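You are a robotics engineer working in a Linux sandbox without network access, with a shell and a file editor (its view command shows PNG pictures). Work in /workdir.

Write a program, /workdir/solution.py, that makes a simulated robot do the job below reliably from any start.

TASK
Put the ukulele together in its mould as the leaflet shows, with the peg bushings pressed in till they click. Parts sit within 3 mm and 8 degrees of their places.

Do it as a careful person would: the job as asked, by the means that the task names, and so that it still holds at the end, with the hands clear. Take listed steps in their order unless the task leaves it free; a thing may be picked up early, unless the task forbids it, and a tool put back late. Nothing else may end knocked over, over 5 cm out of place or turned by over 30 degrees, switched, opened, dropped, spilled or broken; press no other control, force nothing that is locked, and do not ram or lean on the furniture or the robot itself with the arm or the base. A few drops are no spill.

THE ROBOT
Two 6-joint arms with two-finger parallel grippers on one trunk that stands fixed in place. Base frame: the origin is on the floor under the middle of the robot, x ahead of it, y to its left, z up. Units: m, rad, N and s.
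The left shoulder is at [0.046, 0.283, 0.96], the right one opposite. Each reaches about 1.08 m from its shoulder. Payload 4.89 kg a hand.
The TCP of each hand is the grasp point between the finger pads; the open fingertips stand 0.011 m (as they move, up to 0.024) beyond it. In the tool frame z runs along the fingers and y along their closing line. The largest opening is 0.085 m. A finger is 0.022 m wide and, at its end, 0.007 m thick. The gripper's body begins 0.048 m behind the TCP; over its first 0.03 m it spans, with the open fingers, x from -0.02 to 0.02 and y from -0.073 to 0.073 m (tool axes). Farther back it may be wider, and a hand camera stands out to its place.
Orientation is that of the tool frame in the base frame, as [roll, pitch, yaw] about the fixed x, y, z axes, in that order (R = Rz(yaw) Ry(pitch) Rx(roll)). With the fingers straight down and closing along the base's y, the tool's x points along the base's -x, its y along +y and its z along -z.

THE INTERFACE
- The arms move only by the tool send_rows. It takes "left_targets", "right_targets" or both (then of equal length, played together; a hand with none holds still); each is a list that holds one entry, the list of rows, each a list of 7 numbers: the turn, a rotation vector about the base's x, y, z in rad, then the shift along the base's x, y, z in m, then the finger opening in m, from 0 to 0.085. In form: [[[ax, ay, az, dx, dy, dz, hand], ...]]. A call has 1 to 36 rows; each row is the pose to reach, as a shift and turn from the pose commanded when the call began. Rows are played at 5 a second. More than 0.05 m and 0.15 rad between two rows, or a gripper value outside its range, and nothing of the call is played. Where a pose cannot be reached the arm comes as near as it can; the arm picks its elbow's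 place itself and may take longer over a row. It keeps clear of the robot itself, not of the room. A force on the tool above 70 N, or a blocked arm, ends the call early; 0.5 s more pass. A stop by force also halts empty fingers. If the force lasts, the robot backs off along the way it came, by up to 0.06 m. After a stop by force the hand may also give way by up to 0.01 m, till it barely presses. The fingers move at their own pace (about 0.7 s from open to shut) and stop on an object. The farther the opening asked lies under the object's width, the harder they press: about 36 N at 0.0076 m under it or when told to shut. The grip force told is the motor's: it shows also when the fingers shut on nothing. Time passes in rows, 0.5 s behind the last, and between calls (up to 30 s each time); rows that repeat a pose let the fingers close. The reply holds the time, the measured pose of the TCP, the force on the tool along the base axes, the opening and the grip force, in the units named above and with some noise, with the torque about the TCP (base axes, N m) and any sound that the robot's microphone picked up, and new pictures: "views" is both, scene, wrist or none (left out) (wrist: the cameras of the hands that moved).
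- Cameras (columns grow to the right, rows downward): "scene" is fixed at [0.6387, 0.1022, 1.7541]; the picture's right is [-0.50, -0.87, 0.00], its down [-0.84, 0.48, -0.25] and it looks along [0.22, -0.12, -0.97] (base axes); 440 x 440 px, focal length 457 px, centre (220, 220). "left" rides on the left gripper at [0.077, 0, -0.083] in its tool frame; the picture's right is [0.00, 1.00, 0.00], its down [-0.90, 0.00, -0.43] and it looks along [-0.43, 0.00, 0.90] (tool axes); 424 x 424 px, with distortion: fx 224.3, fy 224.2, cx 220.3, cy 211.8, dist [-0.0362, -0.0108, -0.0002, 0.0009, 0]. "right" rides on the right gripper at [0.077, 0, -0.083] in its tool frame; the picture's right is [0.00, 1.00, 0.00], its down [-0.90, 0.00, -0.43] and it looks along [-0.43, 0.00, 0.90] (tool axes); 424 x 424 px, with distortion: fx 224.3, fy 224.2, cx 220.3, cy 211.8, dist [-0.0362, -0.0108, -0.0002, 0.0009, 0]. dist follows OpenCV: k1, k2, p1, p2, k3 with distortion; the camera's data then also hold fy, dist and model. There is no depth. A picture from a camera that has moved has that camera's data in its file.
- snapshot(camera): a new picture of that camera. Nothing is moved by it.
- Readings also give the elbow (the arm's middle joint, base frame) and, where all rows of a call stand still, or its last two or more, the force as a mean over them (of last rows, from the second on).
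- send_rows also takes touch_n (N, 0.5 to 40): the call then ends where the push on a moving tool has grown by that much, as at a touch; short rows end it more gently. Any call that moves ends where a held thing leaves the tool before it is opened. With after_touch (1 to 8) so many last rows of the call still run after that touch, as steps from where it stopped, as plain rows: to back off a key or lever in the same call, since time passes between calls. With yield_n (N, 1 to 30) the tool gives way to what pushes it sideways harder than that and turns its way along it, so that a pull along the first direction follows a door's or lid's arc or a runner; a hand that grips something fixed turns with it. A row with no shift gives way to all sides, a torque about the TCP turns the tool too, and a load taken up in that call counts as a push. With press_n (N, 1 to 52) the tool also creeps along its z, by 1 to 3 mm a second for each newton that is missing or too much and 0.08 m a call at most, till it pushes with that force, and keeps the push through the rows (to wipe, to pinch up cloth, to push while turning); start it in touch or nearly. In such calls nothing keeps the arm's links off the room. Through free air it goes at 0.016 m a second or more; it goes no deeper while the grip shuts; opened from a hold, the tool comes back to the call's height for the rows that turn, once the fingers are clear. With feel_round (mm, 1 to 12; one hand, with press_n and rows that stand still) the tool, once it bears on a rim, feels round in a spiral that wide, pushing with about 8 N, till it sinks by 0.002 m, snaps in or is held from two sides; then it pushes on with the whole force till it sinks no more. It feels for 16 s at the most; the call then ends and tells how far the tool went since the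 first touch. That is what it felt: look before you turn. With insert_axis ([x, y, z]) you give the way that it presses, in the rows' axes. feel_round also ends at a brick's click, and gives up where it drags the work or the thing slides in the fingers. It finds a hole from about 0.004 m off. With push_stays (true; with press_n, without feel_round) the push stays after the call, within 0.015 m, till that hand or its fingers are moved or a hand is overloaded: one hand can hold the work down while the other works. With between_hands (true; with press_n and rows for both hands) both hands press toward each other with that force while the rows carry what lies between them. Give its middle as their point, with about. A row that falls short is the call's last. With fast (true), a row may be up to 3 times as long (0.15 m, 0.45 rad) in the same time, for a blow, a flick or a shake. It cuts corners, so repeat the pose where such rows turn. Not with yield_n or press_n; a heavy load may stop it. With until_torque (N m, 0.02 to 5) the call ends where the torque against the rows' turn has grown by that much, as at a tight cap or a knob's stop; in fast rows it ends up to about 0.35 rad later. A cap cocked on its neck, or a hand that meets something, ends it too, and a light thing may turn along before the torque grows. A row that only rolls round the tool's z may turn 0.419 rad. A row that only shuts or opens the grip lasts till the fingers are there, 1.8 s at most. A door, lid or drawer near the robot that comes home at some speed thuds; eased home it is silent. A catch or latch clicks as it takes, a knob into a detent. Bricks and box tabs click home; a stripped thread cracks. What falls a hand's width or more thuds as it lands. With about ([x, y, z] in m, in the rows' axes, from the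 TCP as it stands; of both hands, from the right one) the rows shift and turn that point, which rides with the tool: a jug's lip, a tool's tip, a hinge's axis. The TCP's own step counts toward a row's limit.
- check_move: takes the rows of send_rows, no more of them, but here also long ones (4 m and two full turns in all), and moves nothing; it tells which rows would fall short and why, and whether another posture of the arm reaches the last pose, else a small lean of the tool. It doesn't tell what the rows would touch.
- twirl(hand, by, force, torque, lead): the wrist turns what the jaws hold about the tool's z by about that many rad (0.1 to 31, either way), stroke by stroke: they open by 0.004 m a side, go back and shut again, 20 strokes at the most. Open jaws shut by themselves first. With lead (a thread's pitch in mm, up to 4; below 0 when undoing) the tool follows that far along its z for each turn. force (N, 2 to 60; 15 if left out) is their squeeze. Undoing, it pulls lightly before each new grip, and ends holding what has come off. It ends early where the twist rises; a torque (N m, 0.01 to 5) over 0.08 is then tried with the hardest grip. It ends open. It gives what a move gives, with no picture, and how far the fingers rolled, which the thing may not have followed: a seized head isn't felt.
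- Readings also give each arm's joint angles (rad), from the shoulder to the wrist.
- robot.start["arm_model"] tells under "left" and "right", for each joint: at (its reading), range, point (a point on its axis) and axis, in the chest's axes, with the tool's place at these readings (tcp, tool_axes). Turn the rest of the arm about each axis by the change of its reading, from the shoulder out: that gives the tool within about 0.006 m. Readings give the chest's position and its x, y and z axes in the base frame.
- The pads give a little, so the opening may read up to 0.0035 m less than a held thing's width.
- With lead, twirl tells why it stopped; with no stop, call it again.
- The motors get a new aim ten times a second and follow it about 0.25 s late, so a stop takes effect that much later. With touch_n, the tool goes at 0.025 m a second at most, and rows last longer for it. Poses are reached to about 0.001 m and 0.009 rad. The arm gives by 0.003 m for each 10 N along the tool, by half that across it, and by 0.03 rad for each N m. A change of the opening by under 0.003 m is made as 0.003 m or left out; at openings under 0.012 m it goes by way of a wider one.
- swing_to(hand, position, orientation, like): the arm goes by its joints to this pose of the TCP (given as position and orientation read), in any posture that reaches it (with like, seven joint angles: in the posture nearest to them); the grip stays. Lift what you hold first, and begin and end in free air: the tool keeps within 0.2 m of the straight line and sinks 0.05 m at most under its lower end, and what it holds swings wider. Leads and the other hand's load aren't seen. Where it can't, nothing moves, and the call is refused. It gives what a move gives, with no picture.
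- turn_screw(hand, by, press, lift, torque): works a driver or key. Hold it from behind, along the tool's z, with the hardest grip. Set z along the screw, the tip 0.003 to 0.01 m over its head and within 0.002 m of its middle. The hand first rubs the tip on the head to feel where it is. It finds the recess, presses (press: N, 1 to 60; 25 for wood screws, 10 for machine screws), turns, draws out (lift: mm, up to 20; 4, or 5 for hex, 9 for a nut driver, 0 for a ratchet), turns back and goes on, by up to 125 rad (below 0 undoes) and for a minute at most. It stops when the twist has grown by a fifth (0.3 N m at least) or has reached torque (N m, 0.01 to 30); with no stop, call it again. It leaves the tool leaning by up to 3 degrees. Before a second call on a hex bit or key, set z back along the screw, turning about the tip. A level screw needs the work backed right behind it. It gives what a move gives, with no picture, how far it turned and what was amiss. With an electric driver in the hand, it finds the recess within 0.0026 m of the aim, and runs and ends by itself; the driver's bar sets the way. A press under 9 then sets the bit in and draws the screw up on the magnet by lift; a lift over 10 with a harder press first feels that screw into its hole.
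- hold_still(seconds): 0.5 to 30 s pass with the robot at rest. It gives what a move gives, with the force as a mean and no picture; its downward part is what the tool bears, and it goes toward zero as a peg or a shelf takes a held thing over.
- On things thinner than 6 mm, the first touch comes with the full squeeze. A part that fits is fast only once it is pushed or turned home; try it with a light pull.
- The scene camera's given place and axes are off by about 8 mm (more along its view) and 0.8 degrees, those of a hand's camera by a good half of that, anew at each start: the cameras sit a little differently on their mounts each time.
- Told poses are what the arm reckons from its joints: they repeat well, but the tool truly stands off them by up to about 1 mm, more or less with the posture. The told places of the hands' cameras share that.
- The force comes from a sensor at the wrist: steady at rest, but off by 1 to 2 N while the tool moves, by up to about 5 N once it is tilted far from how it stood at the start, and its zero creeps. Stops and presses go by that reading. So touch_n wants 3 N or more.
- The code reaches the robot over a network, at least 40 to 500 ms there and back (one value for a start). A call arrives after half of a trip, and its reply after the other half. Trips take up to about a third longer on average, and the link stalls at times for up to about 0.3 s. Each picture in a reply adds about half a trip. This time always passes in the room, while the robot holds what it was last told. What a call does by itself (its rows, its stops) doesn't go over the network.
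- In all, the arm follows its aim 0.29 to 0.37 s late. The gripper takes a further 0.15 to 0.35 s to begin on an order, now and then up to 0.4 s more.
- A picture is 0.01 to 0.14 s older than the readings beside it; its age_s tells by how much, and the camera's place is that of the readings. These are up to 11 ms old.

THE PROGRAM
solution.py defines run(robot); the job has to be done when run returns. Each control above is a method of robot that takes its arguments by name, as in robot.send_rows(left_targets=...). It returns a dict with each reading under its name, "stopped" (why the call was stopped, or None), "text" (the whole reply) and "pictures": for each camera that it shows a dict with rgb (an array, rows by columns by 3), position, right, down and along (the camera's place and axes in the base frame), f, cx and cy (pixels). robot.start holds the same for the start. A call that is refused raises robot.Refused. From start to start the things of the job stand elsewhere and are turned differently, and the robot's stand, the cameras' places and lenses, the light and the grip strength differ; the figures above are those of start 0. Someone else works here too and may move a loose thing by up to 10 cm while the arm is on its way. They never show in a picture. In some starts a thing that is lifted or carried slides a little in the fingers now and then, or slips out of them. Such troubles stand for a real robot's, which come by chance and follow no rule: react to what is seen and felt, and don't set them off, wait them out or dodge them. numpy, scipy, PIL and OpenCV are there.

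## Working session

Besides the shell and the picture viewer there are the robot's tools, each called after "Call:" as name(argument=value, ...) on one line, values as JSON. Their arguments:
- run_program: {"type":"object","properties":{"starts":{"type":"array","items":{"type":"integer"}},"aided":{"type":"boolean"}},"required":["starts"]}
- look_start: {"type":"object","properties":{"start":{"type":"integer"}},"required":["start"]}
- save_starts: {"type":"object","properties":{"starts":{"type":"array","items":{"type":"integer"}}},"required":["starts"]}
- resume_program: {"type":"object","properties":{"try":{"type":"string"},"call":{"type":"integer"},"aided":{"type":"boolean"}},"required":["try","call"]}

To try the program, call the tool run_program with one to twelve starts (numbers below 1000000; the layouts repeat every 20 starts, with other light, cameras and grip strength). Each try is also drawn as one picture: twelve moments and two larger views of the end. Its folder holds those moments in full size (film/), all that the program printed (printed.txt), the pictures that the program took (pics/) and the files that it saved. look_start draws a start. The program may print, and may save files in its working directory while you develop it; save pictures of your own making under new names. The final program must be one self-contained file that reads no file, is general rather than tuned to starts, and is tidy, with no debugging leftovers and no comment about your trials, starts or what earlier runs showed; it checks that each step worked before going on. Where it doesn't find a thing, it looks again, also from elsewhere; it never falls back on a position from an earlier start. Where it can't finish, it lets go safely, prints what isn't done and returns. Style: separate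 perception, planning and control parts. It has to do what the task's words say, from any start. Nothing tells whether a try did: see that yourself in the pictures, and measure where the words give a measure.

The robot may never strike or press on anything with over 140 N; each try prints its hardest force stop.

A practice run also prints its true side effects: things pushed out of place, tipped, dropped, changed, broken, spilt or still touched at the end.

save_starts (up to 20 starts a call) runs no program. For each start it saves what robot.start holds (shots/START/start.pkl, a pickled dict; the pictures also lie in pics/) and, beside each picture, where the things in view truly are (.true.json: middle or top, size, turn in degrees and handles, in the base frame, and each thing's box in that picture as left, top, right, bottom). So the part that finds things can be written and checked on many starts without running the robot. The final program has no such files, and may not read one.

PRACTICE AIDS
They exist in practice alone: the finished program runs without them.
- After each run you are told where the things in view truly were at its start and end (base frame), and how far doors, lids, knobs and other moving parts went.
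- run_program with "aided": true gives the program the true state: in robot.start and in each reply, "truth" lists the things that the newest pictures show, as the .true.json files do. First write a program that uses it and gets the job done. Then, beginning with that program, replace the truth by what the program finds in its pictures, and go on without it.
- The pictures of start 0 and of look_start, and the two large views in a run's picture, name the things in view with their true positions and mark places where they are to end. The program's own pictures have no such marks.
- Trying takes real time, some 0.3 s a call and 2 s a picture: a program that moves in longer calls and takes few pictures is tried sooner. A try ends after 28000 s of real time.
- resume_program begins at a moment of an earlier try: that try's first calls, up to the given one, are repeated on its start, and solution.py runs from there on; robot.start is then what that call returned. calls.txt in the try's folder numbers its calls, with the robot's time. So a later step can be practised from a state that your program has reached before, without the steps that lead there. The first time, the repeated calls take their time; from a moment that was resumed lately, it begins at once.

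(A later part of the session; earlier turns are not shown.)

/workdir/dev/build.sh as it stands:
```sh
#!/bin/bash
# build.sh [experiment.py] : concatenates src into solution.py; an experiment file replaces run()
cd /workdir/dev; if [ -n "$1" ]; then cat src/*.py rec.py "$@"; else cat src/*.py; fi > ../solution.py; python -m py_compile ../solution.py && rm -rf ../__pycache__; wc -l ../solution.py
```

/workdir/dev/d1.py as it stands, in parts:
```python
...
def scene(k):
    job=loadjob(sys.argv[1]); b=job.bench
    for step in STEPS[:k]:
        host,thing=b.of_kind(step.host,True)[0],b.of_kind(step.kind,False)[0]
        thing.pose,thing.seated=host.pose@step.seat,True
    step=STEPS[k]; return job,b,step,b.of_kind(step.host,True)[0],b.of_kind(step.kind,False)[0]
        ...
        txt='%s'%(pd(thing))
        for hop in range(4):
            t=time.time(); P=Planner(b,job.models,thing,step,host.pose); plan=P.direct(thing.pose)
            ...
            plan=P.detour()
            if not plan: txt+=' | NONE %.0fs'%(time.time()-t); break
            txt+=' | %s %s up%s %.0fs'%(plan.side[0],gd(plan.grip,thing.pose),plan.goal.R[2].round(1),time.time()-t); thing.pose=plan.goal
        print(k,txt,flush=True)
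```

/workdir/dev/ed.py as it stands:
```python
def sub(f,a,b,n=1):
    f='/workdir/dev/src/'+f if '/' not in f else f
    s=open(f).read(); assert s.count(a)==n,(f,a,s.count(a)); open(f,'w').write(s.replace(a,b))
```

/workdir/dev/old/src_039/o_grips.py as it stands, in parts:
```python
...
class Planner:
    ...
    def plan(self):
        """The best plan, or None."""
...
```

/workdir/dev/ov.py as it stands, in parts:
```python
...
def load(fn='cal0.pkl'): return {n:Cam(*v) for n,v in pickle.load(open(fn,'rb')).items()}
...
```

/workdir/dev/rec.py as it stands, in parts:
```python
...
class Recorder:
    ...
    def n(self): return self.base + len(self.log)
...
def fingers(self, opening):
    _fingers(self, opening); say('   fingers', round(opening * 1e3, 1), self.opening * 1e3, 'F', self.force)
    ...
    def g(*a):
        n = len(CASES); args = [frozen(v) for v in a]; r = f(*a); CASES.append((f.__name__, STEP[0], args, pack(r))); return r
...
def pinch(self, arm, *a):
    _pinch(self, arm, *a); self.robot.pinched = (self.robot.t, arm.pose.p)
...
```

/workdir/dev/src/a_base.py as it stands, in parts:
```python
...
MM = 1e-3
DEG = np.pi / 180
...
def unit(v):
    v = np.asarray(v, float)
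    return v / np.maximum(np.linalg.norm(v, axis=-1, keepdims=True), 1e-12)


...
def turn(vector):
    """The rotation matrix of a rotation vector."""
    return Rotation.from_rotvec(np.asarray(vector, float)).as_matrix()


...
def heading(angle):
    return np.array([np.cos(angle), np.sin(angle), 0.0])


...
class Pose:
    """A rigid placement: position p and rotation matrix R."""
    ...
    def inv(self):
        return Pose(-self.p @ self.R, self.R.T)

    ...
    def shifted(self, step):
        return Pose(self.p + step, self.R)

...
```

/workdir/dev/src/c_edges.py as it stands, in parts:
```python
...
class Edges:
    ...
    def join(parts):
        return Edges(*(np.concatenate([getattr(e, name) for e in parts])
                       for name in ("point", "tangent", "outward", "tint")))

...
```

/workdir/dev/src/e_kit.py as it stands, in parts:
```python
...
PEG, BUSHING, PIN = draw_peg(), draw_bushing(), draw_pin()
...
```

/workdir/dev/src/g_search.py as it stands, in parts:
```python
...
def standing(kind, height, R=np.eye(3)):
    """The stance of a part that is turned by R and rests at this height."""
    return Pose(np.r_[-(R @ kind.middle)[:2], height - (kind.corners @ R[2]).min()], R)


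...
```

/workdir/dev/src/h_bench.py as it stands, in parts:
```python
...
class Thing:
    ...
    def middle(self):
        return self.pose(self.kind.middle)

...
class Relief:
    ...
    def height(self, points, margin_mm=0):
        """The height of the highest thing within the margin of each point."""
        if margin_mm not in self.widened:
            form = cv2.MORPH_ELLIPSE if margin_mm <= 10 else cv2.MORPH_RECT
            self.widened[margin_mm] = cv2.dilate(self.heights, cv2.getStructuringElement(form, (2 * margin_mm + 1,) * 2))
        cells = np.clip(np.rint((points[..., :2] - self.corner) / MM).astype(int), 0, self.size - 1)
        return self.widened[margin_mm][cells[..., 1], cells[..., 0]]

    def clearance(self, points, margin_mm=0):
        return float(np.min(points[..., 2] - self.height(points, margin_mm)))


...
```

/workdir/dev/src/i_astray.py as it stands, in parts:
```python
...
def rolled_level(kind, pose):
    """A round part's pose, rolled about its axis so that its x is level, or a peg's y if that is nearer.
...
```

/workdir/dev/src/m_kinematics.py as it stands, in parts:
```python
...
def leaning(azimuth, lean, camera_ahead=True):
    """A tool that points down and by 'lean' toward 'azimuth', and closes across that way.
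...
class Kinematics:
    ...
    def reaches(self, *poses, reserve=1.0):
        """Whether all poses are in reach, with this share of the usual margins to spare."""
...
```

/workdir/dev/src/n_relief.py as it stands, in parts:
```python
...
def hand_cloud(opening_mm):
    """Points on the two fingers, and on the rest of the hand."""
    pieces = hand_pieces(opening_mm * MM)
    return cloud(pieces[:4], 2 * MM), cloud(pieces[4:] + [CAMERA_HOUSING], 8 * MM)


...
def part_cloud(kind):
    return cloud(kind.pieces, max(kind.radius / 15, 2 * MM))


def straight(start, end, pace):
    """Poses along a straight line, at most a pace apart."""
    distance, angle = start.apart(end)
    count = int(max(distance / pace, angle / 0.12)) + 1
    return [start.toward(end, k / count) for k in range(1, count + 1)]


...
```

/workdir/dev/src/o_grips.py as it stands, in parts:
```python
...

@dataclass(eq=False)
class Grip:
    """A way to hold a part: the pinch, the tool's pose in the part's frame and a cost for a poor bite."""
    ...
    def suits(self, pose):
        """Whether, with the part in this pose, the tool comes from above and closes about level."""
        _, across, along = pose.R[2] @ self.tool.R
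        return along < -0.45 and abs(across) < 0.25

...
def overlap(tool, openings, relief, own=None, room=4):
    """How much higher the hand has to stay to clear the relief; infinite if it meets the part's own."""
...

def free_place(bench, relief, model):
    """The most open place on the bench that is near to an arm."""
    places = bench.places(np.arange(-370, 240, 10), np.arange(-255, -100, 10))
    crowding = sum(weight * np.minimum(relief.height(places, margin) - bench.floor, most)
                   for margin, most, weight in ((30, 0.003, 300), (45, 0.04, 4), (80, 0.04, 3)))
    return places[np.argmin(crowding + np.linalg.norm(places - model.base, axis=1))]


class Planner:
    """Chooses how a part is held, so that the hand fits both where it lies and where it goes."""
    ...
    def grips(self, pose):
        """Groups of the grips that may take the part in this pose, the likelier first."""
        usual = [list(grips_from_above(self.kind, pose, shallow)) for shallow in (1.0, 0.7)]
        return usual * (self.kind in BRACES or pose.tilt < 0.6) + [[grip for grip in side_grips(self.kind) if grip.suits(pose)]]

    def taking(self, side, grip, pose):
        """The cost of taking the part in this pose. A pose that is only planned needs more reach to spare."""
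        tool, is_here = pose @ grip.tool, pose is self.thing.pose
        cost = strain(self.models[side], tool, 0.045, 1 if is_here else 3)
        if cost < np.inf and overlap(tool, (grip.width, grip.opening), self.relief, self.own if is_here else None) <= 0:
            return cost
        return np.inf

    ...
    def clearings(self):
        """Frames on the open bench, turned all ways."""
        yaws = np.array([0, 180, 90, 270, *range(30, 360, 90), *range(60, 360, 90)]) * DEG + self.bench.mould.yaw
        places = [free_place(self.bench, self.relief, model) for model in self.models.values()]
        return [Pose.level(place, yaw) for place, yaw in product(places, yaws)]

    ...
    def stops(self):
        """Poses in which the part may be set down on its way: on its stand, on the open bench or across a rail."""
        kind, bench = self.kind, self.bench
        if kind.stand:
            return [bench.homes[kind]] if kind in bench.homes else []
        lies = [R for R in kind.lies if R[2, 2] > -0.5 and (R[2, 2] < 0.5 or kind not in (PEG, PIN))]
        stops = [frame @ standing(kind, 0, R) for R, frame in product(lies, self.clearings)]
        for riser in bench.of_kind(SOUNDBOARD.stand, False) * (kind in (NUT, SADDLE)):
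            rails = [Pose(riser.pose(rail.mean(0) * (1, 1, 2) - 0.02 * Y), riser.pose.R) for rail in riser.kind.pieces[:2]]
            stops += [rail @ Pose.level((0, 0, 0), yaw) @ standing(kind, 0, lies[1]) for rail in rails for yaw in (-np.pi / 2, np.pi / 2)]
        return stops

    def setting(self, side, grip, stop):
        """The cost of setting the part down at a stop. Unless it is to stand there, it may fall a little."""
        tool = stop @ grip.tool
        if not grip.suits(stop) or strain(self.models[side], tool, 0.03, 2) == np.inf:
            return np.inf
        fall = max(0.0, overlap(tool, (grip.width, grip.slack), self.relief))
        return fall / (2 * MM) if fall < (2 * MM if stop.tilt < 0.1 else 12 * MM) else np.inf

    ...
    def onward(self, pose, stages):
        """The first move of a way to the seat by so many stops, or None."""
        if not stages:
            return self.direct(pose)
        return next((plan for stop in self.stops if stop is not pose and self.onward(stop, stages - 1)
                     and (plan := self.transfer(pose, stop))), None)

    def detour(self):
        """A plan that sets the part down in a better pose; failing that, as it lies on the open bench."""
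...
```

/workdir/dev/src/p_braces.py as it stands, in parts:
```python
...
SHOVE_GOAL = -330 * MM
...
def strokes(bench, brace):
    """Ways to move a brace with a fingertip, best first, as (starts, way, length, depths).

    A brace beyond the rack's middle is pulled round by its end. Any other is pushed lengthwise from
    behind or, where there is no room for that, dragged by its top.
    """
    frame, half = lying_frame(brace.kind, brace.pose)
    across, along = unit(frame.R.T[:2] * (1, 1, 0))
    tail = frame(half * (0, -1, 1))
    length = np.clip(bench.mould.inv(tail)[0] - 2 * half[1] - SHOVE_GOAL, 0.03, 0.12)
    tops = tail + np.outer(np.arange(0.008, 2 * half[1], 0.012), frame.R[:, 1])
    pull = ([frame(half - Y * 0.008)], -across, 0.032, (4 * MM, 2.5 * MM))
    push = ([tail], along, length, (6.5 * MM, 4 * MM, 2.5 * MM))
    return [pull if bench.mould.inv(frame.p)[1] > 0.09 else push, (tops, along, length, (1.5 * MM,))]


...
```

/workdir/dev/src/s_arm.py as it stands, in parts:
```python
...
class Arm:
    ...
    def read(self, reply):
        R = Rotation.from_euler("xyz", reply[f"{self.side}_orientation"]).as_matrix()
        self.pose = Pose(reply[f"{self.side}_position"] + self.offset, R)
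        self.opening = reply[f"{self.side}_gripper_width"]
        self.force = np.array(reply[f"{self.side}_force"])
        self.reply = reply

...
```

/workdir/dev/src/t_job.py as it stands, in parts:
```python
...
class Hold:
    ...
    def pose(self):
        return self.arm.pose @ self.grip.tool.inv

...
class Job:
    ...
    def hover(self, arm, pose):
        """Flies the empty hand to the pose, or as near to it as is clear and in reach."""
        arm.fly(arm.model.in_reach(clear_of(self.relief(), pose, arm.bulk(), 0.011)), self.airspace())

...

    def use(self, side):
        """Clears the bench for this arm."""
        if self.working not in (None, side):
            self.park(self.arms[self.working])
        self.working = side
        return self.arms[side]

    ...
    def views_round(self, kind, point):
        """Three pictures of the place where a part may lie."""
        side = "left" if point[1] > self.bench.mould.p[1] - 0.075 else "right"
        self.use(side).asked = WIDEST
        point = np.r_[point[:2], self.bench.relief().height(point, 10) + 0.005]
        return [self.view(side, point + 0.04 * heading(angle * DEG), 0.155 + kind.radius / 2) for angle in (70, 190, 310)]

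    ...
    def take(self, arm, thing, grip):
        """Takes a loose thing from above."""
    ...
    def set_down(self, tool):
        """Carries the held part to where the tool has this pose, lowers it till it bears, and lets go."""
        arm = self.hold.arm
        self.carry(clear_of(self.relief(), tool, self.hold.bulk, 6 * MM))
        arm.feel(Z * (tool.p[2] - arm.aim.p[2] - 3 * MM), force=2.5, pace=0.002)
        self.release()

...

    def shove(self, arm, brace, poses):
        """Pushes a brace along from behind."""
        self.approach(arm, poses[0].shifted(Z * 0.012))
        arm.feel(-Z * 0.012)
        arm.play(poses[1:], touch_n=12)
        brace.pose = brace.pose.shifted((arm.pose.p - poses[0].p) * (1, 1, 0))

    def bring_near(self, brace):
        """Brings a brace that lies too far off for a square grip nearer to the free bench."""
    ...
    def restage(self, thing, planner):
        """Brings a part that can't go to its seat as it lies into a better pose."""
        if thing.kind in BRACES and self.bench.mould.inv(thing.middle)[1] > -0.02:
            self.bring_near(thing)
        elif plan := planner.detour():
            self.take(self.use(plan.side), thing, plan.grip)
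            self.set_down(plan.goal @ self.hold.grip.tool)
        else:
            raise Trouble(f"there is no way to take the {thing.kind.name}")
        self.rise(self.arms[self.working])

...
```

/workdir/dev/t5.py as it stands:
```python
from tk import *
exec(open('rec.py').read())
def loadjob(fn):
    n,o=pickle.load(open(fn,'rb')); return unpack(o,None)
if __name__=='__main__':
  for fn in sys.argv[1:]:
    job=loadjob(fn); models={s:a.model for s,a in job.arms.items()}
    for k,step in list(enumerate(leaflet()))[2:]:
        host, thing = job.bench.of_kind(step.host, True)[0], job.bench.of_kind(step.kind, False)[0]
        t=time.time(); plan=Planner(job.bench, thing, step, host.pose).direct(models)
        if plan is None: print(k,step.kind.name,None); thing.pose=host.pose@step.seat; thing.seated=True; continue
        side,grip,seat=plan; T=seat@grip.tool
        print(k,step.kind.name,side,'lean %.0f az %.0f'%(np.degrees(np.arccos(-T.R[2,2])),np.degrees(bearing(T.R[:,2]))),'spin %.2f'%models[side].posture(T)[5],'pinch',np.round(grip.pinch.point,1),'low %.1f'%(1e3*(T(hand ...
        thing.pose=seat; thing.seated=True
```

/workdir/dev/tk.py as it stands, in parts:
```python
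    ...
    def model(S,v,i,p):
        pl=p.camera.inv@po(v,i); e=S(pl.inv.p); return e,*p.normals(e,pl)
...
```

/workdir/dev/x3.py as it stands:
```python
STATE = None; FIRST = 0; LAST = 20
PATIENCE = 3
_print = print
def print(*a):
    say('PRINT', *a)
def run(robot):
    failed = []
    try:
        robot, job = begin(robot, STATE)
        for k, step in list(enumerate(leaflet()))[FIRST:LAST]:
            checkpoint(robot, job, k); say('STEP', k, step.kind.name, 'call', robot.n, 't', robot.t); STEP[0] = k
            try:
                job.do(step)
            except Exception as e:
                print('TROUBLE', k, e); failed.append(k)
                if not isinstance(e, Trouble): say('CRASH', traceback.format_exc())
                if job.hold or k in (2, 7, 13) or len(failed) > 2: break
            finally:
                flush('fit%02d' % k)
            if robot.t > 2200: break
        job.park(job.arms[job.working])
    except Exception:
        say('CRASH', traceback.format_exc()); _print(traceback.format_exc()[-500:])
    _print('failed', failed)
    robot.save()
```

View /workdir/v/a.png

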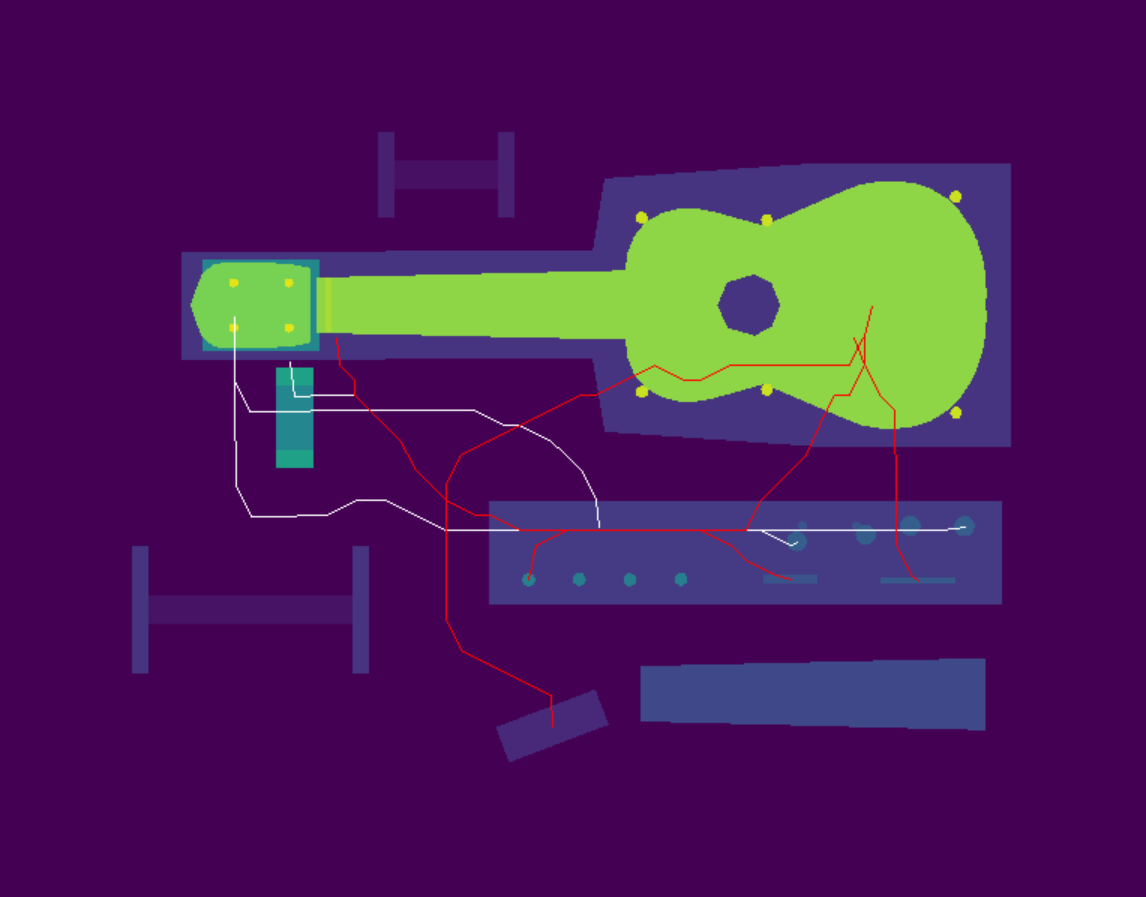

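```bash
cd /workdir/runs; for d in 039_start133 039_start139; do echo "== $d"; grep -E "STEP|shove|ferry|plan|PRINT|found" $d/trace.txt | head -22 | cut -c1-190; done; cat ../dev/b1.py | head -30
```

```text
== 039_start133
STEP 0 short brace call 21 t 42.9
  shove short brace [1018.4  141.8  751.9] yaw-187.8 up[-0.   -0.11  0.99] lean31 az8 [ 20.28 125.3    0.17] call 26
  shove short brace [1011.3  150.9  742.3] yaw-189.2 up[-1.  0.  0.] lean27 az8 [11.12 59.43  0.02] call 42
  shove short brace [1000.4  176.4  742.3] yaw0.0 up[-1. -0.  0.] lean19 az-30 [ 1.14 43.34 -0.26] call 56
  shove short brace [1001.2  209.   742.8] yaw-0.1 up[-1. -0. -0.] lean14 az8 [ 0.9  52.12 -0.18] call 70
  shove short brace [1002.3  240.6  742.7] yaw-0.2 up[-1. -0. -0.] lean13 az-15 [ 0.49 27.89 -0.1 ] call 84
  shove short brace [1002.4  257.9  742.5] yaw-0.2 up[-1. -0. -0.] lean14 az-30 [ 0.5  27.78 -0.12] call 98
  ferry short brace [1002.5  280.3  742.8] yaw-0.1 up[-1.  0. -0.] lean10 az-54 roll6 call 111
PRINT short brace: the fingers missed the short brace
  shove short brace [1015.6  279.7  742.7] yaw-186.9 up[-1.  0.  0.] lean17 az-45 [ 3.65 30.28  0.  ] call 125
  shove short brace [1019.   306.7  742.7] yaw-186.9 up[-1.  0. -0.] lean16 az8 [ 3.94 32.76  0.  ] call 140
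  shove short brace [1017.5  323.4  742.3] yaw-188.9 up[-1. -0. -0.] lean14 az8 [ 4.31 27.67  0.  ] call 154
  shove short brace [1021.2  340.7  742.3] yaw-188.9 up[-1. -0. -0.] lean14 az8 [ 5.13 32.6   0.  ] call 170
  shove short brace [1020.7  357.8  743.1] yaw-11.2 up[-1. -0.  0.] lean13 az8 [ 6.27 33.31  0.09] call 184
  shove short brace [1019.9  370.5  742.8] yaw-13.5 up[-1.   -0.01  0.  ] lean11 az-15 [ 7.17 31.2   0.1 ] call 197
  shove short brace [1026.8  396.3  742.6] yaw-13.9 up[-1.  0.  0.] lean12 az-15 [ 7.22 30.67  0.1 ] call 209
  shove short brace [1033.1  421.9  742.6] yaw-13.8 up[-1. -0.  0.] lean13 az-15 [ 7.01 30.21  0.09] call 221
  shove short brace [1039.4  447.6  742.6] yaw-13.6 up[-1. -0.  0.] lean14 az-15 [ 6.56 30.33  0.15] call 233
  shove short brace [1045.6  473.3  742.4] yaw-13.6 up[-1. -0.  0.] lean16 az0 [ 7.16 31.1   0.06] call 245
  shove short brace [1047.3  494.7  742.4] yaw-15.7 up[-1.  0.  0.] lean16 az0 [ 8.14 31.77  0.12] call 257
  shove short brace [1048.6  512.5  742.9] yaw-198.1 up[-1.  0. -0.] lean16 az0 [ 9.87 32.32  0.12] call 269
  shove short brace [1050.   526.2  742.5] yaw-200.4 up[-1. -0. -0.] lean31 az8 [-25.62  11.03   0.17] call 281
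== 039_start139
STEP 0 short brace call 21 t 39.0
  shove short brace [1021.7  171.2  752. ] yaw-186.9 up[-0.01  0.11  0.99] lean29 az8 [13.25 93.59  0.08] call 27
  shove short brace [1021.9  176.3  751.6] yaw-189.5 up[0.   0.1  0.99] lean27 az8 [16.18 89.45  0.02] call 41
  shove short brace [1013.4  179.9  744.1] yaw-11.5 up[-1. -0.  0.] lean22 az0 [ 5.91 27.44 -0.02] call 54
  shove short brace [1015.1  201.9  743.9] yaw-193.0 up[-1.  0.  0.] lean18 az-15 [12.6  54.56  0.  ] call 70
  shove short brace [1026.   240.1  743.3] yaw-193.1 up[-1. -0.  0.] lean20 az8 [ 7.62 32.62  0.  ] call 84
  shove short brace [1025.4  253.2  743.5] yaw-15.6 up[-1.  0.  0.] lean19 az-45 [ 7.2  27.29  0.07] call 97
  shove short brace [1032.5  273.5  743.7] yaw-15.6 up[-1.  0. -0.] lean19 az8 [ 9.03 32.26  0.  ] call 110
  shove short brace [1036.4  299.9  743.5] yaw-16.0 up[-1.  0.  0.] lean18 az8 [ 8.71 31.67  0.05] call 124
  shove short brace [1054.2  320.9  743.7] yaw-205.4 up[-1. -0.  0.] lean30 az-15 [-24.63  12.31   0.1 ] call 137
  shove short brace [1039.4  325.6  743.9] yaw-11.8 up[-1. -0. -0.] lean19 az8 [ 6.93 33.29  0.  ] call 150
  shove short brace [1038.7  338.5  743.7] yaw-194.3 up[-1.  0. -0.] lean17 az8 [ 7.89 32.41  0.06] call 164
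  shove short brace [1038.3  351.   743.5] yaw-17.2 up[-1.  0.  0.] lean16 az8 [ 9.53 31.95  0.06] call 178
  shove short brace [1038.3  361.3  743.5] yaw-200.0 up[-1. -0. -0.] lean15 az8 [ 9.89 28.13  0.07] call 192
  shove short brace [1038.3  370.6  743.9] yaw-22.6 up[-1. -0.  0.] lean13 az-15 [11.36 29.28  0.17] call 205
  shove short brace [1046.6  396.4  743.4] yaw-21.6 up[-1.    0.01  0.  ] lean15 az-15 [10.85 29.49  0.14] call 217
  shove short brace [1054.5  421.6  744. ] yaw-201.5 up[-1.  0.  0.] lean29 az0 [-25.27  10.98   0.06] call 229
  shove short brace [1040.   425.8  742.8] yaw-188.3 up[-1. -0.  0.] lean16 az-15 [ 4.09 30.78  0.06] call 241
  shove short brace [1043.9  452.1  743.5] yaw-8.3 up[-1.  0. -0.] lean17 az-15 [ 4.12 30.77  0.06] call 253
  shove short brace [1047.9  478.   743.5] yaw-8.4 up[-1.  0.  0.] lean18 az0 [ 4.24 31.16  0.05] call 265
  shove short brace [1049.4  505.2  742.9] yaw-188.7 up[-1. -0. -0.] lean18 az0 [ 4.37 31.14  0.05] call 277
PRINT TROUBLE 0 the short brace could not be put in
from t5 import *
import json
def braces(s):
    out={}
    for f in glob.glob(f'/workdir/shots/{s}/pics/*.true.json'):
        for t in json.load(open(f))['things']:
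            if 'brace' in t['name']: out[t['name']]=t
    return out
if __name__=='__main__':
  for s in range(20):
    st=pickle.load(open(f'/workdir/shots/{s}/start.pkl','rb')); M=Kinematics(st,'left'); row=f'{s:2d}'
    for n,t in sorted(braces(s).items(),reverse=True):
        P=Pose.level(t['centre'],t['yaw']*DEG); row+=f"  | {n[:5]} {t['centre']} yaw{t['yaw']:4.0f} tilt{t['tilt']:3d} "
        for y in (0,30):
            best=None
            for roll in range(0,50,1):
                for lean in range(0,47,2):
                    R=P.R@turn(-Y*roll*DEG)@leaning(-np.pi/2,lean*DEG)
                    T=pinching(P(np.array([0,y,2])*MM),R,.007,.006)
                    if M.reaches(T) : best=(roll,lean); break
                if best: break
            row+=f' {best}'
    print(row)
```

```bash
cd /workdir/runs; python - <<'E'
import glob,re,json
rows={}
for d in sorted(glob.glob('03[5-9]_*')+glob.glob('04*_*')):
    try: T=open(d+'/trace.txt').read()
    except: continue
    s=int(d.split('start')[1]); parts=re.split(r'STEP (\d+)',T); out=''
    for k,b in zip(parts[1::2],parts[2::2]):
        if int(k)<2: out+=' [%s: %s]'%(k,''.join(w[0].upper() if w!='PRINT' else '!' for w in re.findall(r'^\s*(shove|ferry|plan|PRINT|SLIP)',b,re.M)))+('FAIL' if 'TROUBLE' in b else '')
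    rows.setdefault(s%20,[]).append(d[:3]+out)
for s in range(20):
    B={}
    for f in glob.glob(f'/workdir/shots/{s}/pics/*.true.json'):
        for t in json.load(open(f))['things']:
            if 'brace' in t['name']: B[t['name']]=t
    print(s,' '.join('%s %s y%d t%d'%(n[0],[round(x*1e3) for x in t['centre']],t['yaw'],t['tilt']) for n,t in sorted(B.items(),reverse=True)),'|',' ; '.join(rows.get(s,[])))
E
```

```text
0 s [1025, 117, 754] y1 t0 l [1074, 113, 754] y5 t0 | 035 [0: FP] [1: FP] ; 036 [0: SSFP] [1: FP] ; 039 [0: SFP!SSSSFP] [1: !SFP] ; 040 [0: SFP] [1: FP]
1 s [1021, 163, 753] y-9 t7 l [1060, 87, 754] y0 t0 | 036 [0: ]FAIL ; 039 [0: SSSSSSSSSSSSP!SP] [1: SF!SFP!SP!!]FAIL
2 s [1008, 144, 746] y-3 t0 l [1072, 89, 754] y8 t0 | 037 [0: SSSSFP] [1: FP]
3 s [1012, 141, 746] y1 t0 l [1062, 135, 754] y4 t0 | 037 [0: SFP] [1: FP] ; 038 [0: SFP] [1: FP!P] ; 040 [0: SFP!S!]FAIL [1: FP!P!P!!]FAIL
4 s [1009, 115, 746] y-3 t0 l [1065, 115, 754] y0 t0 | 037 [0: SSSSSSSSF!SFP] [1: FP]
5 s [1012, 125, 746] y-3 t0 l [1062, 136, 754] y-1 t0 | 037 [0: SFP] [1: FP!P]
6 s [1007, 163, 746] y-7 t0 l [1068, 146, 754] y1 t0 | 037 [0: SSFP] [1: FP!P!P]
7 s [1011, 162, 746] y5 t0 l [1074, 122, 751] y-9 t4 | 036 [0: S] ; 039 [0: SFP] [1: SSSSFP]
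8 s [1019, 175, 746] y-16 t0 l [1071, 112, 754] y9 t0 | 037 [0: SSSSSFP] [1: FP]
9 s [1029, 115, 754] y0 t0 l [1074, 120, 754] y1 t0 | 039 [0: SSFP] [1: FP!P]
10 s [1006, 140, 746] y5 t0 l [1059, 92, 754] y2 t0 | 037 [0: SFP] [1: FP]
11 s [1023, 144, 753] y-6 t7 l [1080, 134, 746] y-1 t0 | 036 [0: FP] [1: SP] ; 039 [0: FP] [1: SSFFFFP!SP!P!!]FAIL ; 040 [0: FP] [1: SFP]
12 s [1022, 141, 753] y-6 t7 l [1080, 168, 746] y16 t0 | 039 [0: FP!FP!P!!]FAIL [1: !!]FAIL
13 s [1018, 142, 753] y-8 t7 l [1059, 129, 754] y-6 t0 | 039 [0: SSSSSSF!SSSSSSSSSSSSS!]FAIL [1: FP]
14 s [1009, 115, 743] y2 t90 l [1072, 140, 754] y-4 t0 | 035 [0: SSSFP] [1: FSSSS] ; 036 [0: SSS] ; 039 [0: SSSSSFFP] [1: FP]
15 s [1006, 116, 746] y0 t0 l [1063, 99, 754] y2 t0 | 037 [0: SSFP] [1: FP]
16 s [1026, 117, 754] y3 t0 l [1064, 103, 754] y-9 t0 | 036 [0: ] ; 039 [0: FP] [1: SP]
17 s [1001, 86, 746] y0 t0 l [1061, 94, 754] y-5 t0 | 035 [0: SS] ; 036 [0: SSSFP] [1: SFP] ; 039 [0: SSSSFP] [1: SFP]
18 s [1027, 117, 754] y-3 t0 l [1069, 109, 754] y4 t0 | 039 [0: FP] [1: FP!SP!P!!]FAIL
19 s [1022, 173, 752] y-7 t6 l [1073, 103, 752] y-9 t5 | 036 [0: SSFP] [1: SSS]FAIL ; 039 [0: SSSSSSSSSSSSSSSSSSSS!]FAIL [1: SSSSFP]
```

```bash
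cd /workdir/dev; python - <<'E'
from ed import sub
sub('o_grips.py','''def free_place(bench, relief, model):
    """The most open place on the bench that is near to an arm."""
    places = bench.places(np.arange(-370, 240, 10), np.arange(-255, -100, 10))
    crowding = sum(weight * np.minimum(relief.height(places, margin) - bench.floor, most)
                   for margin, most, weight in ((30, 0.003, 300), (45, 0.04, 4), (80, 0.04, 3)))
    return places[np.argmin(crowding + np.linalg.norm(places - model.base, axis=1))]
''','''def crowding(relief, places):
    """How much stands about each place that is higher than it."""
    return sum(weight * np.clip(relief.height(places, margin) - places[..., 2], 0, most)
               for margin, most, weight in ((15, 0.02, 15), (30, 0.003, 300), (45, 0.04, 4), (80, 0.04, 3)))


def free_place(bench, relief, model):
    """The most open place on the bench that is near to an arm."""
    places = bench.places(np.arange(-370, 240, 10), np.arange(-255, -100, 10))
    return places[np.argmin(crowding(relief, places) + np.linalg.norm(places - model.base, axis=1))]


def plan_sweep(bench, model, thing):
    """The poses by which the shut fingers push a part toward more open ground, or else drag it by its top; or None."""
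    relief, points = bench.relief(without=thing), thing.pose(part_cloud(thing.kind))
    low, high = points[:, 2].min(), points[:, 2].max()
    steps = [heading(angle * DEG) * length for angle in range(0, 360, 30) for length in (0.02, 0.045)]
    steps = [step for step in steps if all(abs(relief.clearance(points + share * step / 4)) < 2 * MM for share in (1, 2, 3, 4))]
    steps.sort(key=lambda step: crowding(relief, np.r_[thing.middle[:2], low + MM] + step) + step[0])
    angles = np.arange(0, 360, 45) * DEG
    for pushing, step, lean, azimuth, spin in product((True, False), steps[:8], (5, 15, 25, 35), angles, angles):
        R, way = leaning(azimuth, lean * DEG) @ turn(Z * spin), unit(step)
        tips = hand_cloud(0)[0] @ R.T
        foot = tips[tips[:, 2] < tips[:, 2].min() + 0.5 * MM].mean(0)
        start = Pose(np.r_[thing.middle[:2], low + 1.2 * MM if pushing else high - MM] - foot, R)
        if pushing:
            front = np.max(tips[tips[:, 2] + start.p[2] < high + MM] @ way) + start.p @ way
            start = start.shifted(way * (np.min(points @ way) - front - 1.5 * MM))
        poses = [start] + straight(start, start.shifted(step), 0.004)
        if model.reaches(start, poses[-1], start.shifted(Z * 0.03)):
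            if all(overlap(pose, (0,), relief, room=2) <= 0 for pose in poses[::2] + poses[-1:]):
                return poses
    return None
''')
sub('p_braces.py','''    A brace beyond the rack's middle is pulled round by its end. Any other is pushed lengthwise from
    behind or, where there is no room for that, dragged by its top.
''','''    A brace beyond the rack's middle, or past the mould's head, is pulled round by its end. Any other is
    pushed lengthwise from behind or, where there is no room for that, dragged by its top.
''')
sub('p_braces.py','''    length = np.clip(bench.mould.inv(tail)[0] - 2 * half[1] - SHOVE_GOAL, 0.03, 0.12)
''','''    to_go = bench.mould.inv(tail)[0] - 2 * half[1] - SHOVE_GOAL
    length = np.clip(to_go + 0.01, 0.03, 0.12)
''')
sub('p_braces.py','''    return [pull if bench.mould.inv(frame.p)[1] > 0.09 else push, (tops, along, length, (1.5 * MM,))]''',
'''    drag = (tops, along, length, (1.5 * MM,))
    return [pull, push] if to_go < 0.005 else [pull, drag] if bench.mould.inv(frame.p)[1] > 0.09 else [push, drag]''')
sub('p_braces.py','''@dataclass
class Ferry:''','''def lies_far(bench, thing):
    """Whether it is a brace that lies behind the mould's neck or beyond its head."""
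    u, v, _ = bench.mould.inv(thing.middle) / MM
    return thing.kind in BRACES and (u < 0 and v > 30 or u < -295 and v > -20)


@dataclass
class Ferry:''')
sub('t_job.py','''    def shove(self, arm, brace, poses):
        """Pushes a brace along from behind."""''','''    def shove(self, arm, thing, poses):
        """Moves a part along the bench with the shut fingers."""''')
sub('t_job.py','''        brace.pose = brace.pose.shifted((arm.pose.p - poses[0].p) * (1, 1, 0))''','''        thing.pose = thing.pose.shifted((arm.pose.p - poses[0].p) * (1, 1, 0))''')
sub('t_job.py','''        if thing.kind in BRACES and self.bench.mould.inv(thing.middle)[1] > -0.02:
            self.bring_near(thing)
        elif plan := planner.detour():
            self.take(self.use(plan.side), thing, plan.grip)
            self.set_down(plan.goal @ self.hold.grip.tool)
        else:
''','''        side = self.nearer_side(thing.middle)
        if lies_far(self.bench, thing):
            self.bring_near(thing)
        elif plan := planner.detour():
            self.take(self.use(plan.side), thing, plan.grip)
            self.set_down(plan.goal @ self.hold.grip.tool)
        elif poses := plan_sweep(self.bench, self.models[side], thing):
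            arm = self.use(side)
            arm.asked = 0.0
            self.hover(arm, poses[0])
            self.shove(arm, thing, poses)
        else:
''')
sub('t_job.py','''        side = "left" if point[1] > self.bench.mould.p[1] - 0.075 else "right"
        self.use(side).asked''','''        side = self.nearer_side(point)
        self.use(side).asked''')
sub('t_job.py','''    def use(self, side):''','''    def nearer_side(self, point):
        return "left" if point[1] > self.bench.mould.p[1] - 0.075 else "right"

    def use(self, side):''')
s=open('d1.py').read()
s=s.replace("if not plan: txt+=' | NONE %.0fs'%(time.time()-t); break","""if not plan:
                ps=plan_sweep(b,job.models[job.nearer_side(thing.middle)],thing)
                if not ps: txt+=' | NONE %.0fs'%(time.time()-t); break
                d=ps[-1].p-ps[0].p; txt+=' | sweep %s tipz %.0f %.0fs'%((d*1e3).round(),1e3*(ps[0](hand_cloud(0)[0])[:,2].min()-thing.pose(kind.corners)[:,2].min()),time.time()-t); thing.pose=thing.pose.shifted(d); continue""").replace('range(4)','range(5)')
open('d1.py','w').write(s)
E
cat src/m_kinematics.py | sed -n 1,103p | grep -n "def \|\"\"\"" | cut -c1-160
./build.sh x3.py; (timeout 570 python d1.py /workdir/runs/040_start131/state00.pkl 1 9 4 > d1a.out 2>&1 &) ; timeout 570 python d1.py /workdir/runs/040_start131/state00.pkl 3 14 0 1 > d1b.out 2>&1; sleep 3; cat d1a.out d1b.out | grep -v "\] | DIRECT" | cut -c1-230
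```

```text
7:def leaning(azimuth, lean, camera_ahead=True):
8:    """A tool that points down and by 'lean' toward 'azimuth', and closes across that way.
11:    """
16:def looking(target, distance, R):
17:    """The tool pose with orientation R whose camera sees the target clear above the fingers."""
23:    """One arm in closed form.
27:    """
32:    def __init__(self, start, side):
46:    def posture(self, pose):
56:    def pose(self, posture):
65:    def reaches(self, *poses, reserve=1.0):
66:        """Whether all poses are in reach, with this share of the usual margins to spare."""
75:    def in_reach(self, pose, reserve=1.0):
76:        """The pose, drawn toward the shoulder if it is too far, and turned back if the wrist ends before it."""
83:    def route(self, start, end):
84:        """Poses from start to end, a row apart, that begin and end gently."""
94:def vantage(model, target, distance, swing=-22 * DEG):
95:    """A tool pose in reach that looks at the target as steeply as may be.
98:    """
2945 ../solution.py
9 peg bushing [ 839.  -115.5  744.9] yaw-90.0 up[ 0.  0. -1.] | l A -6.0 w12 lean12 az-0 up[ 0.  0. -1.] 20s | l A 0.0 w12 lean0 az35 up[ 0.  0. -1.] 21s | l B 0.0 w12 lean0 az-55 up[ 0.  0. -1.] 20s | l A -0.0 w12 lean0 az144 up[
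9 peg bushing [934.1 192.  757.3] yaw-57.8 up[0.   0.95 0.33] | NONE 16s
9 peg bushing [956.2 163.3 811.7] yaw-90.0 up[ 0. -0. -1.] | l A -5.0 w12 lean8 az-45 up[ 0. -0. -1.] 18s | l A -0.0 w12 lean0 az137 up[ 0. -0. -1.] 21s | l A 0.0 w12 lean0 az22 up[ 0. -0. -1.] 20s | l B 0.0 w12 lean0 az-68 up[ 0.
9 peg bushing [916.1 239.  744.9] yaw-90.0 up[-0.  0. -1.] | NONE 18s
9 peg bushing [ 841.1 -123.2  744.9] yaw-90.0 up[ 0.  0. -1.] | l A -6.0 w12 lean12 az-0 up[ 0.  0. -1.] 14s | l A 0.0 w12 lean0 az152 up[ 0.  0. -1.] 13s | l A -0.0 w12 lean0 az52 up[ 0.  0. -1.] 10s | l B -0.0 w12 lean0 az-28 up
9 peg bushing [950.6 228.5 808.9] yaw-90.0 up[-0.  0. -1.] | l B 8.0 w11 lean12 az45 up[-0.  0. -1.] 17s | l A 0.0 w12 lean0 az144 up[-0.  0. -1.] 17s | l A -0.0 w12 lean0 az85 up[-0.  0. -1.] 20s | l A -0.0 w12 lean0 az31 up[-0. 
9 peg bushing [ 818.5 -132.5  759. ] yaw-90.0 up[-0. -0. -1.] | l A -5.0 w12 lean8 az-75 up[-0. -0. -1.] 18s | l B -0.0 w12 lean0 az-4 up[-0. -0. -1.] 16s | l B -0.0 w12 lean0 az-98 up[-0. -0. -1.] 14s | l A 0.0 w12 lean0 az165 up
9 peg bushing [861.2 -12.1 745.3] yaw2.3 up[0.   0.95 0.33] | l A -0.0 w12 lean0 az-92 up[0.  0.9 0.3] 12s | r A -6.0 w12 lean46 az2 up[0. 0. 1.] 1s | DIRECT 0s
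4 tuning peg [958.8 236.6 783.7] yaw49.9 up[0. 1. 0.] | l A -3.0 w49 lean4 az50 up[0. 1. 0.] 5s | DIRECT 0s
4 tuning peg [955.7 180.8 758.6] yaw89.2 up[0. 1. 0.] | l A -7.0 w49 lean16 az-91 up[0. 1. 0.] 4s | DIRECT 0s
4 tuning peg [843.6 111.9 748.1] yaw-62.8 up[-1.  0.  0.] | sweep [ 0. 20.  0.] tipz 1 7s | sweep [ 0. 20.  0.] tipz 1 7s | sweep [-39. -22.   0.] tipz 15 7s | l B 0.0 w5 lean0 az-63 up[-1.  0.  0.] 2s | DIRECT 0s
4 tuning peg [948.2 232.7 785.2] yaw62.7 up[-1.  0.  0.] | l B 0.0 w13 lean0 az0 up[-1.  0.  0.] 4s | DIRECT 0s
4 tuning peg [960.2 249.1 785.2] yaw66.7 up[-1.  0.  0.] | l A -1.0 w49 lean4 az-23 up[-1.  0.  0.] 4s | DIRECT 0s
4 tuning peg [837.  129.5 748.1] yaw50.9 up[-1.  0.  0.] | l B 5.0 w13 lean12 az51 up[-1.  0.  0.] 4s | DIRECT 0s
14 nut [860.   11.6 744.8] yaw-203.1 up[0. 0. 1.] | l B 0.0 w35 lean5 az-23 up[0. 0. 1.] 0s | DIRECT 0s
14 nut [ 805.2 -125.   756.5] yaw13.6 up[-1.  0.  0.] | l A 0.0 w35 lean5 az14 up[-1.  0.  0.] 8s | l B -5.0 w35 lean40 az0 up[0. 0. 1.] 0s | DIRECT 0s
14 nut [907.5 164.2 742.5] yaw-144.9 up[-1.  0.  0.] | sweep [-39. -22.   0.] tipz 4 10s | l B 0.0 w35 lean0 az0 up[-1.  0.  0.] 6s | l B -5.0 w35 lean40 az0 up[0. 0. 1.] 0s | DIRECT 0s
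14 nut [846.2  15.1 742.5] yaw-220.1 up[-1.  0.  0.] | l B 0.0 w9 lean0 az-57 up[-1.  0.  0.] 7s | l B 0.0 w35 lean0 az0 up[-1.  0.  0.] 6s | l B -5.0 w35 lean40 az0 up[0. 0. 1.] 0s | DIRECT 0s
14 nut [917.6 140.6 744.8] yaw-10.0 up[0. 0. 1.] | sweep [-45.   0.   0.] tipz 8 10s | DIRECT 0s
14 nut [910.2 181.  742.5] yaw-12.5 up[-1.  0.  0.] | sweep [-23. -39.   0.] tipz 4 10s | l B 0.0 w35 lean0 az-12 up[-1.  0.  0.] 7s | l B -5.0 w35 lean40 az0 up[0. 0. 1.] 0s | DIRECT 0s
0 short brace [1008.   122.4  745.9] yaw-183.9 up[0. 0. 1.] | sweep [ 0. 20.  0.] tipz 1 31s | sweep [ 0. 20.  0.] tipz 1 35s | sweep [ 0. 20.  0.] tipz 1 45s | sweep [ 0. 20.  0.] tipz 1 42s | sweep [22. 39.  0.] tipz 11 41s
0 short brace [973.3 -84.7 757.9] yaw23.4 up[0. 0. 1.] | sweep [-17. -10.   0.] tipz 1 36s | sweep [-10. -17.   0.] tipz 1 38s | sweep [ 0. 20.  0.] tipz 1 43s | sweep [-10. -17.   0.] tipz 1 39s | sweep [ 0. 20.  0.] tipz 1 32s
```

```bash
cd /workdir/dev; python - <<'E'
from ed import sub
sub('o_grips.py','''        lies = [R for R in kind.lies if R[2, 2] > -0.5 and (R[2, 2] < 0.5 or kind not in (PEG, PIN))]
''','''        lies = [R for R in kind.lies if R[2, 2] > -0.5 and (R[2, 2] < 0.5 or kind not in (PEG, PIN))]
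        lies += [turn(X * np.pi / 2)] * (kind is BUSHING)
''')
E
./build.sh x3.py; cat fc.py; (timeout 300 python d1.py /workdir/runs/040_start131/state00.pkl 1 9 > d1a.out 2>&1 &); sleep 200; cut -c1-230 d1a.out
```

```text
2946 ../solution.py
# finder cases from logs
exec(open('/workdir/dev/cs.py').read())
import time
NAMES={'bridge pin':PIN,'ukulele neck':NECK,'string nut':NUT}
def kind_of(t):
    return NAMES.get(t['name']) or next((k for k in KINDS.values() if k.name in t['name'] and k.pinches),None)
def add_stands(b):
    for t in list(b.things):
        if t.kind.stand and not b.homes and not any(o.kind is t.kind.stand for o in b.things): b.things.append(Thing(t.kind.stand,Pose.level(np.r_[t.middle[:2],b.floor],b.mould.yaw),True))
def strays(pattern,maxw=.0):
    for d in sorted(glob.glob(f'/workdir/runs/{pattern}')):
        st,log=pickle.load(open(d+'/log.pkl','rb')); states=[(pickle.load(open(f,'rb'))[0],f) for f in sorted(glob.glob(d+'/state*.pkl'))]
        job0=loadjob(states[0][1]); add_stands(job0.bench); G={}
        ks=[k for k,e in enumerate(log) if e[0]=='snapshot']
        for k in ks[10:]:
            w=[x[2][log[k][1]['camera']+'_gripper_width'] for x in log[:k] if x[0]!='snapshot'][-1]
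            if w<.08: continue
            for t in log[k][2].get('truth',[]):
                kind=kind_of(t)
                if kind and kind.pinches:
                    c=np.array(t['centre'])
                    if min(np.linalg.norm(o.middle-c) for o in job0.bench.things+[Thing(kind,Pose())] if o.kind is kind)<.0055: continue
                    if c[2]>.78 and t['tilt']<2 and abs(c[0]-.96)<.025: continue
                    G.setdefault((kind.name,tuple(c),t['yaw'],t['tilt']),[]).append(k)
        for (name,c,yaw,tilt),kk in G.items():
            c=np.array(c); P=[]
            for p in sorted([logpic(job0,log,k) for k in kk],key=lambda p:-p.view_of(c)):
                if p.view_of(c) and all(np.linalg.norm(p.camera.p-q.camera.p)>.04 for q in P) and len(P)<3: P.append(p)
            if len(P)<2: continue
            kind=KINDS[name]; job=loadjob([f for n,f in states if n<=kk[0]][-1]); b=job.bench
            album=[logpic(job0,log,k) for k in ks[:10]]
            own=sorted([t for t in job0.bench.things if t.kind is kind],key=lambda t:np.linalg.norm(t.middle-c))[:1]
            for p in album:
                for t in own: p.hide(t.pose,kind.pieces)
            own=sorted(b.of_kind(kind,False),key=lambda t:np.linalg.norm(t.middle-c))[:1]
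            b.things=[t for t in b.things if t not in own]
            b.album=album
            yield d.split('start')[-1]+':%d'%kk[0],kind,P,b,album,c,yaw,tilt
def shot(p,kind,pose,c):
    return zoom(p,c,max(24,kind.radius*1.2e3),216,marks=[(kind.look(pose),pose)] if pose else [])
if __name__=='__main__':
    ims=[];names=[]; rng=np.random.default_rng(0)
    for n,kind,P,b,album,c,yaw,tilt in strays(sys.argv[1]):
        if (kind in BRACES)!=(sys.argv[2]=='b'): continue
        if len(sys.argv)>3 and n not in sys.argv[3:]: continue
        t0=time.time(); st=[x for x in STEPS if x.kind is kind][0]; sc,th=best_find(P,kind,b,c+rng.uniform(-.03,.03,3),b.mould@st.seat if st.host is MOULD else Pose(),.11); r=th and th.pose
        print(n,kind.name,len(P),'tilt',tilt,'->',r and ((r(kind.middle)-c)*1e3).round(1),r and round(np.degrees(r.tilt)),round(sc,2),'%.0fs'%(time.time()-t0),flush=True)
        ims.append(shot(P[0],kind,r,c)); names.append(n)
    tile(ims,'a'+sys.argv[2],W=1300,names=names)
9 peg bushing [ 839.  -115.5  744.9] yaw-90.0 up[ 0.  0. -1.] | l A -6.0 w12 lean12 az-0 up[ 0.  0. -1.] 23s | l A 0.0 w12 lean0 az35 up[ 0.  0. -1.] 28s | l B 0.0 w12 lean0 az-55 up[ 0.  0. -1.] 19s | l A -0.0 w12 lean0 az144 up[
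9 peg bushing [934.1 192.  757.3] yaw-57.8 up[0.   0.95 0.33] | NONE 21s
```

```bash
cd /workdir/dev; pkill -f d1.py; cat > d2.py <<'E'
exec(open('/workdir/dev/cs.py').read())
exec(open('/workdir/dev/d1.py').read().split("rng=")[1].split("\n",1)[1].split("for k in map")[0])
sys.argv[1:]=['/workdir/runs/040_start131/state00.pkl']
job,b,step,host,thing=scene(9); kind=thing.kind
P=Planner(b,job.models,thing,step,host.pose)
print([c.p for c in P.clearings[::12]])
for c in P.clearings[::12]:
  thing.pose=rolled_level(kind,c@standing(kind,0,kind.lies[2])); thing.astray=True
  P=Planner(b,job.models,thing,step,host.pose)
  G=P.grips(thing.pose)[-1]; print(len(G), sorted({round(np.degrees(g.lean(thing.pose))) for g in G}))
  for side in ('left','right'):
    ok=[g for g in G if P.taking(side,g,thing.pose)<np.inf]
    print(side,sorted({(round(np.degrees(g.lean(thing.pose))),g.pinch.width) for g in ok})[-6:])
    for s in P.stops[-24::3]:
        print('   ',s.R[2].round(1),[round(P.setting(side,g,s),1) for g in ok if g.suits(s)][:5],bool(P.onward(s,1)))
E
python d2.py
```

```text
[array([0.71, 0.27, 0.74]), array([0.71, 0.23, 0.74])]
622 [0, 5, 10, 15, 20, 25, 30, 35, 40, 45, 50, 55, 60]
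left [(25, 7.8), (30, 7.8), (35, 7.8), (40, 7.8), (45, 7.8), (50, 7.8)]
    [0. 1. 0.] [inf, inf, inf, inf, inf] False
    [0. 1. 0.] [inf, inf, inf, 5.3, 4.1] False
    [0. 1. 0.] [inf, inf, inf, 5.3, 4.1] False
    [0. 1. 0.] [inf, inf, inf, 5.3, 4.1] False
    [0. 1. 0.] [inf, inf, inf, inf, inf] False
    [0. 1. 0.] [inf, inf, inf, inf, 4.1] False
    [0. 1. 0.] [inf, inf, inf, 5.3, 4.1] False
    [0. 1. 0.] [inf, inf, inf, 5.3, 4.1] False
right [(20, 7.8), (25, 7.8), (30, 7.8), (35, 7.8), (40, 7.8), (45, 7.8)]
    [0. 1. 0.] [] False
    [0. 1. 0.] [] False
    [0. 1. 0.] [] False
    [0. 1. 0.] [] False
    [0. 1. 0.] [] False
    [0. 1. 0.] [] False
    [0. 1. 0.] [] False
    [0. 1. 0.] [] False
622 [0, 5, 10, 15, 20, 25, 30, 35, 40, 45, 50, 55, 60]
left [(20, 7.8), (25, 7.8), (30, 7.8), (35, 7.8), (40, 7.8), (45, 7.8)]
    [0. 1. 0.] [inf, inf, inf, inf] False
    [0. 1. 0.] [inf, inf, inf, 5.3] False
    [0. 1. 0.] [inf, inf, inf, 5.3] False
    [0. 1. 0.] [inf, inf, inf, 5.3] False
    [0. 1. 0.] [inf, inf, inf, inf] False
    [0. 1. 0.] [inf, inf, inf, inf] False
    [0. 1. 0.] [inf, inf, inf, 5.3] False
    [0. 1. 0.] [inf, inf, inf, 5.3] False
right [(20, 7.8), (25, 7.8), (30, 7.8), (35, 7.8), (40, 7.8), (45, 7.8)]
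    [0. 1. 0.] [] False
    [0. 1. 0.] [] False
    [0. 1. 0.] [] False
    [0. 1. 0.] [] False
    [0. 1. 0.] [] False
    [0. 1. 0.] [] False
    [0. 1. 0.] [] False
    [0. 1. 0.] [] False
```

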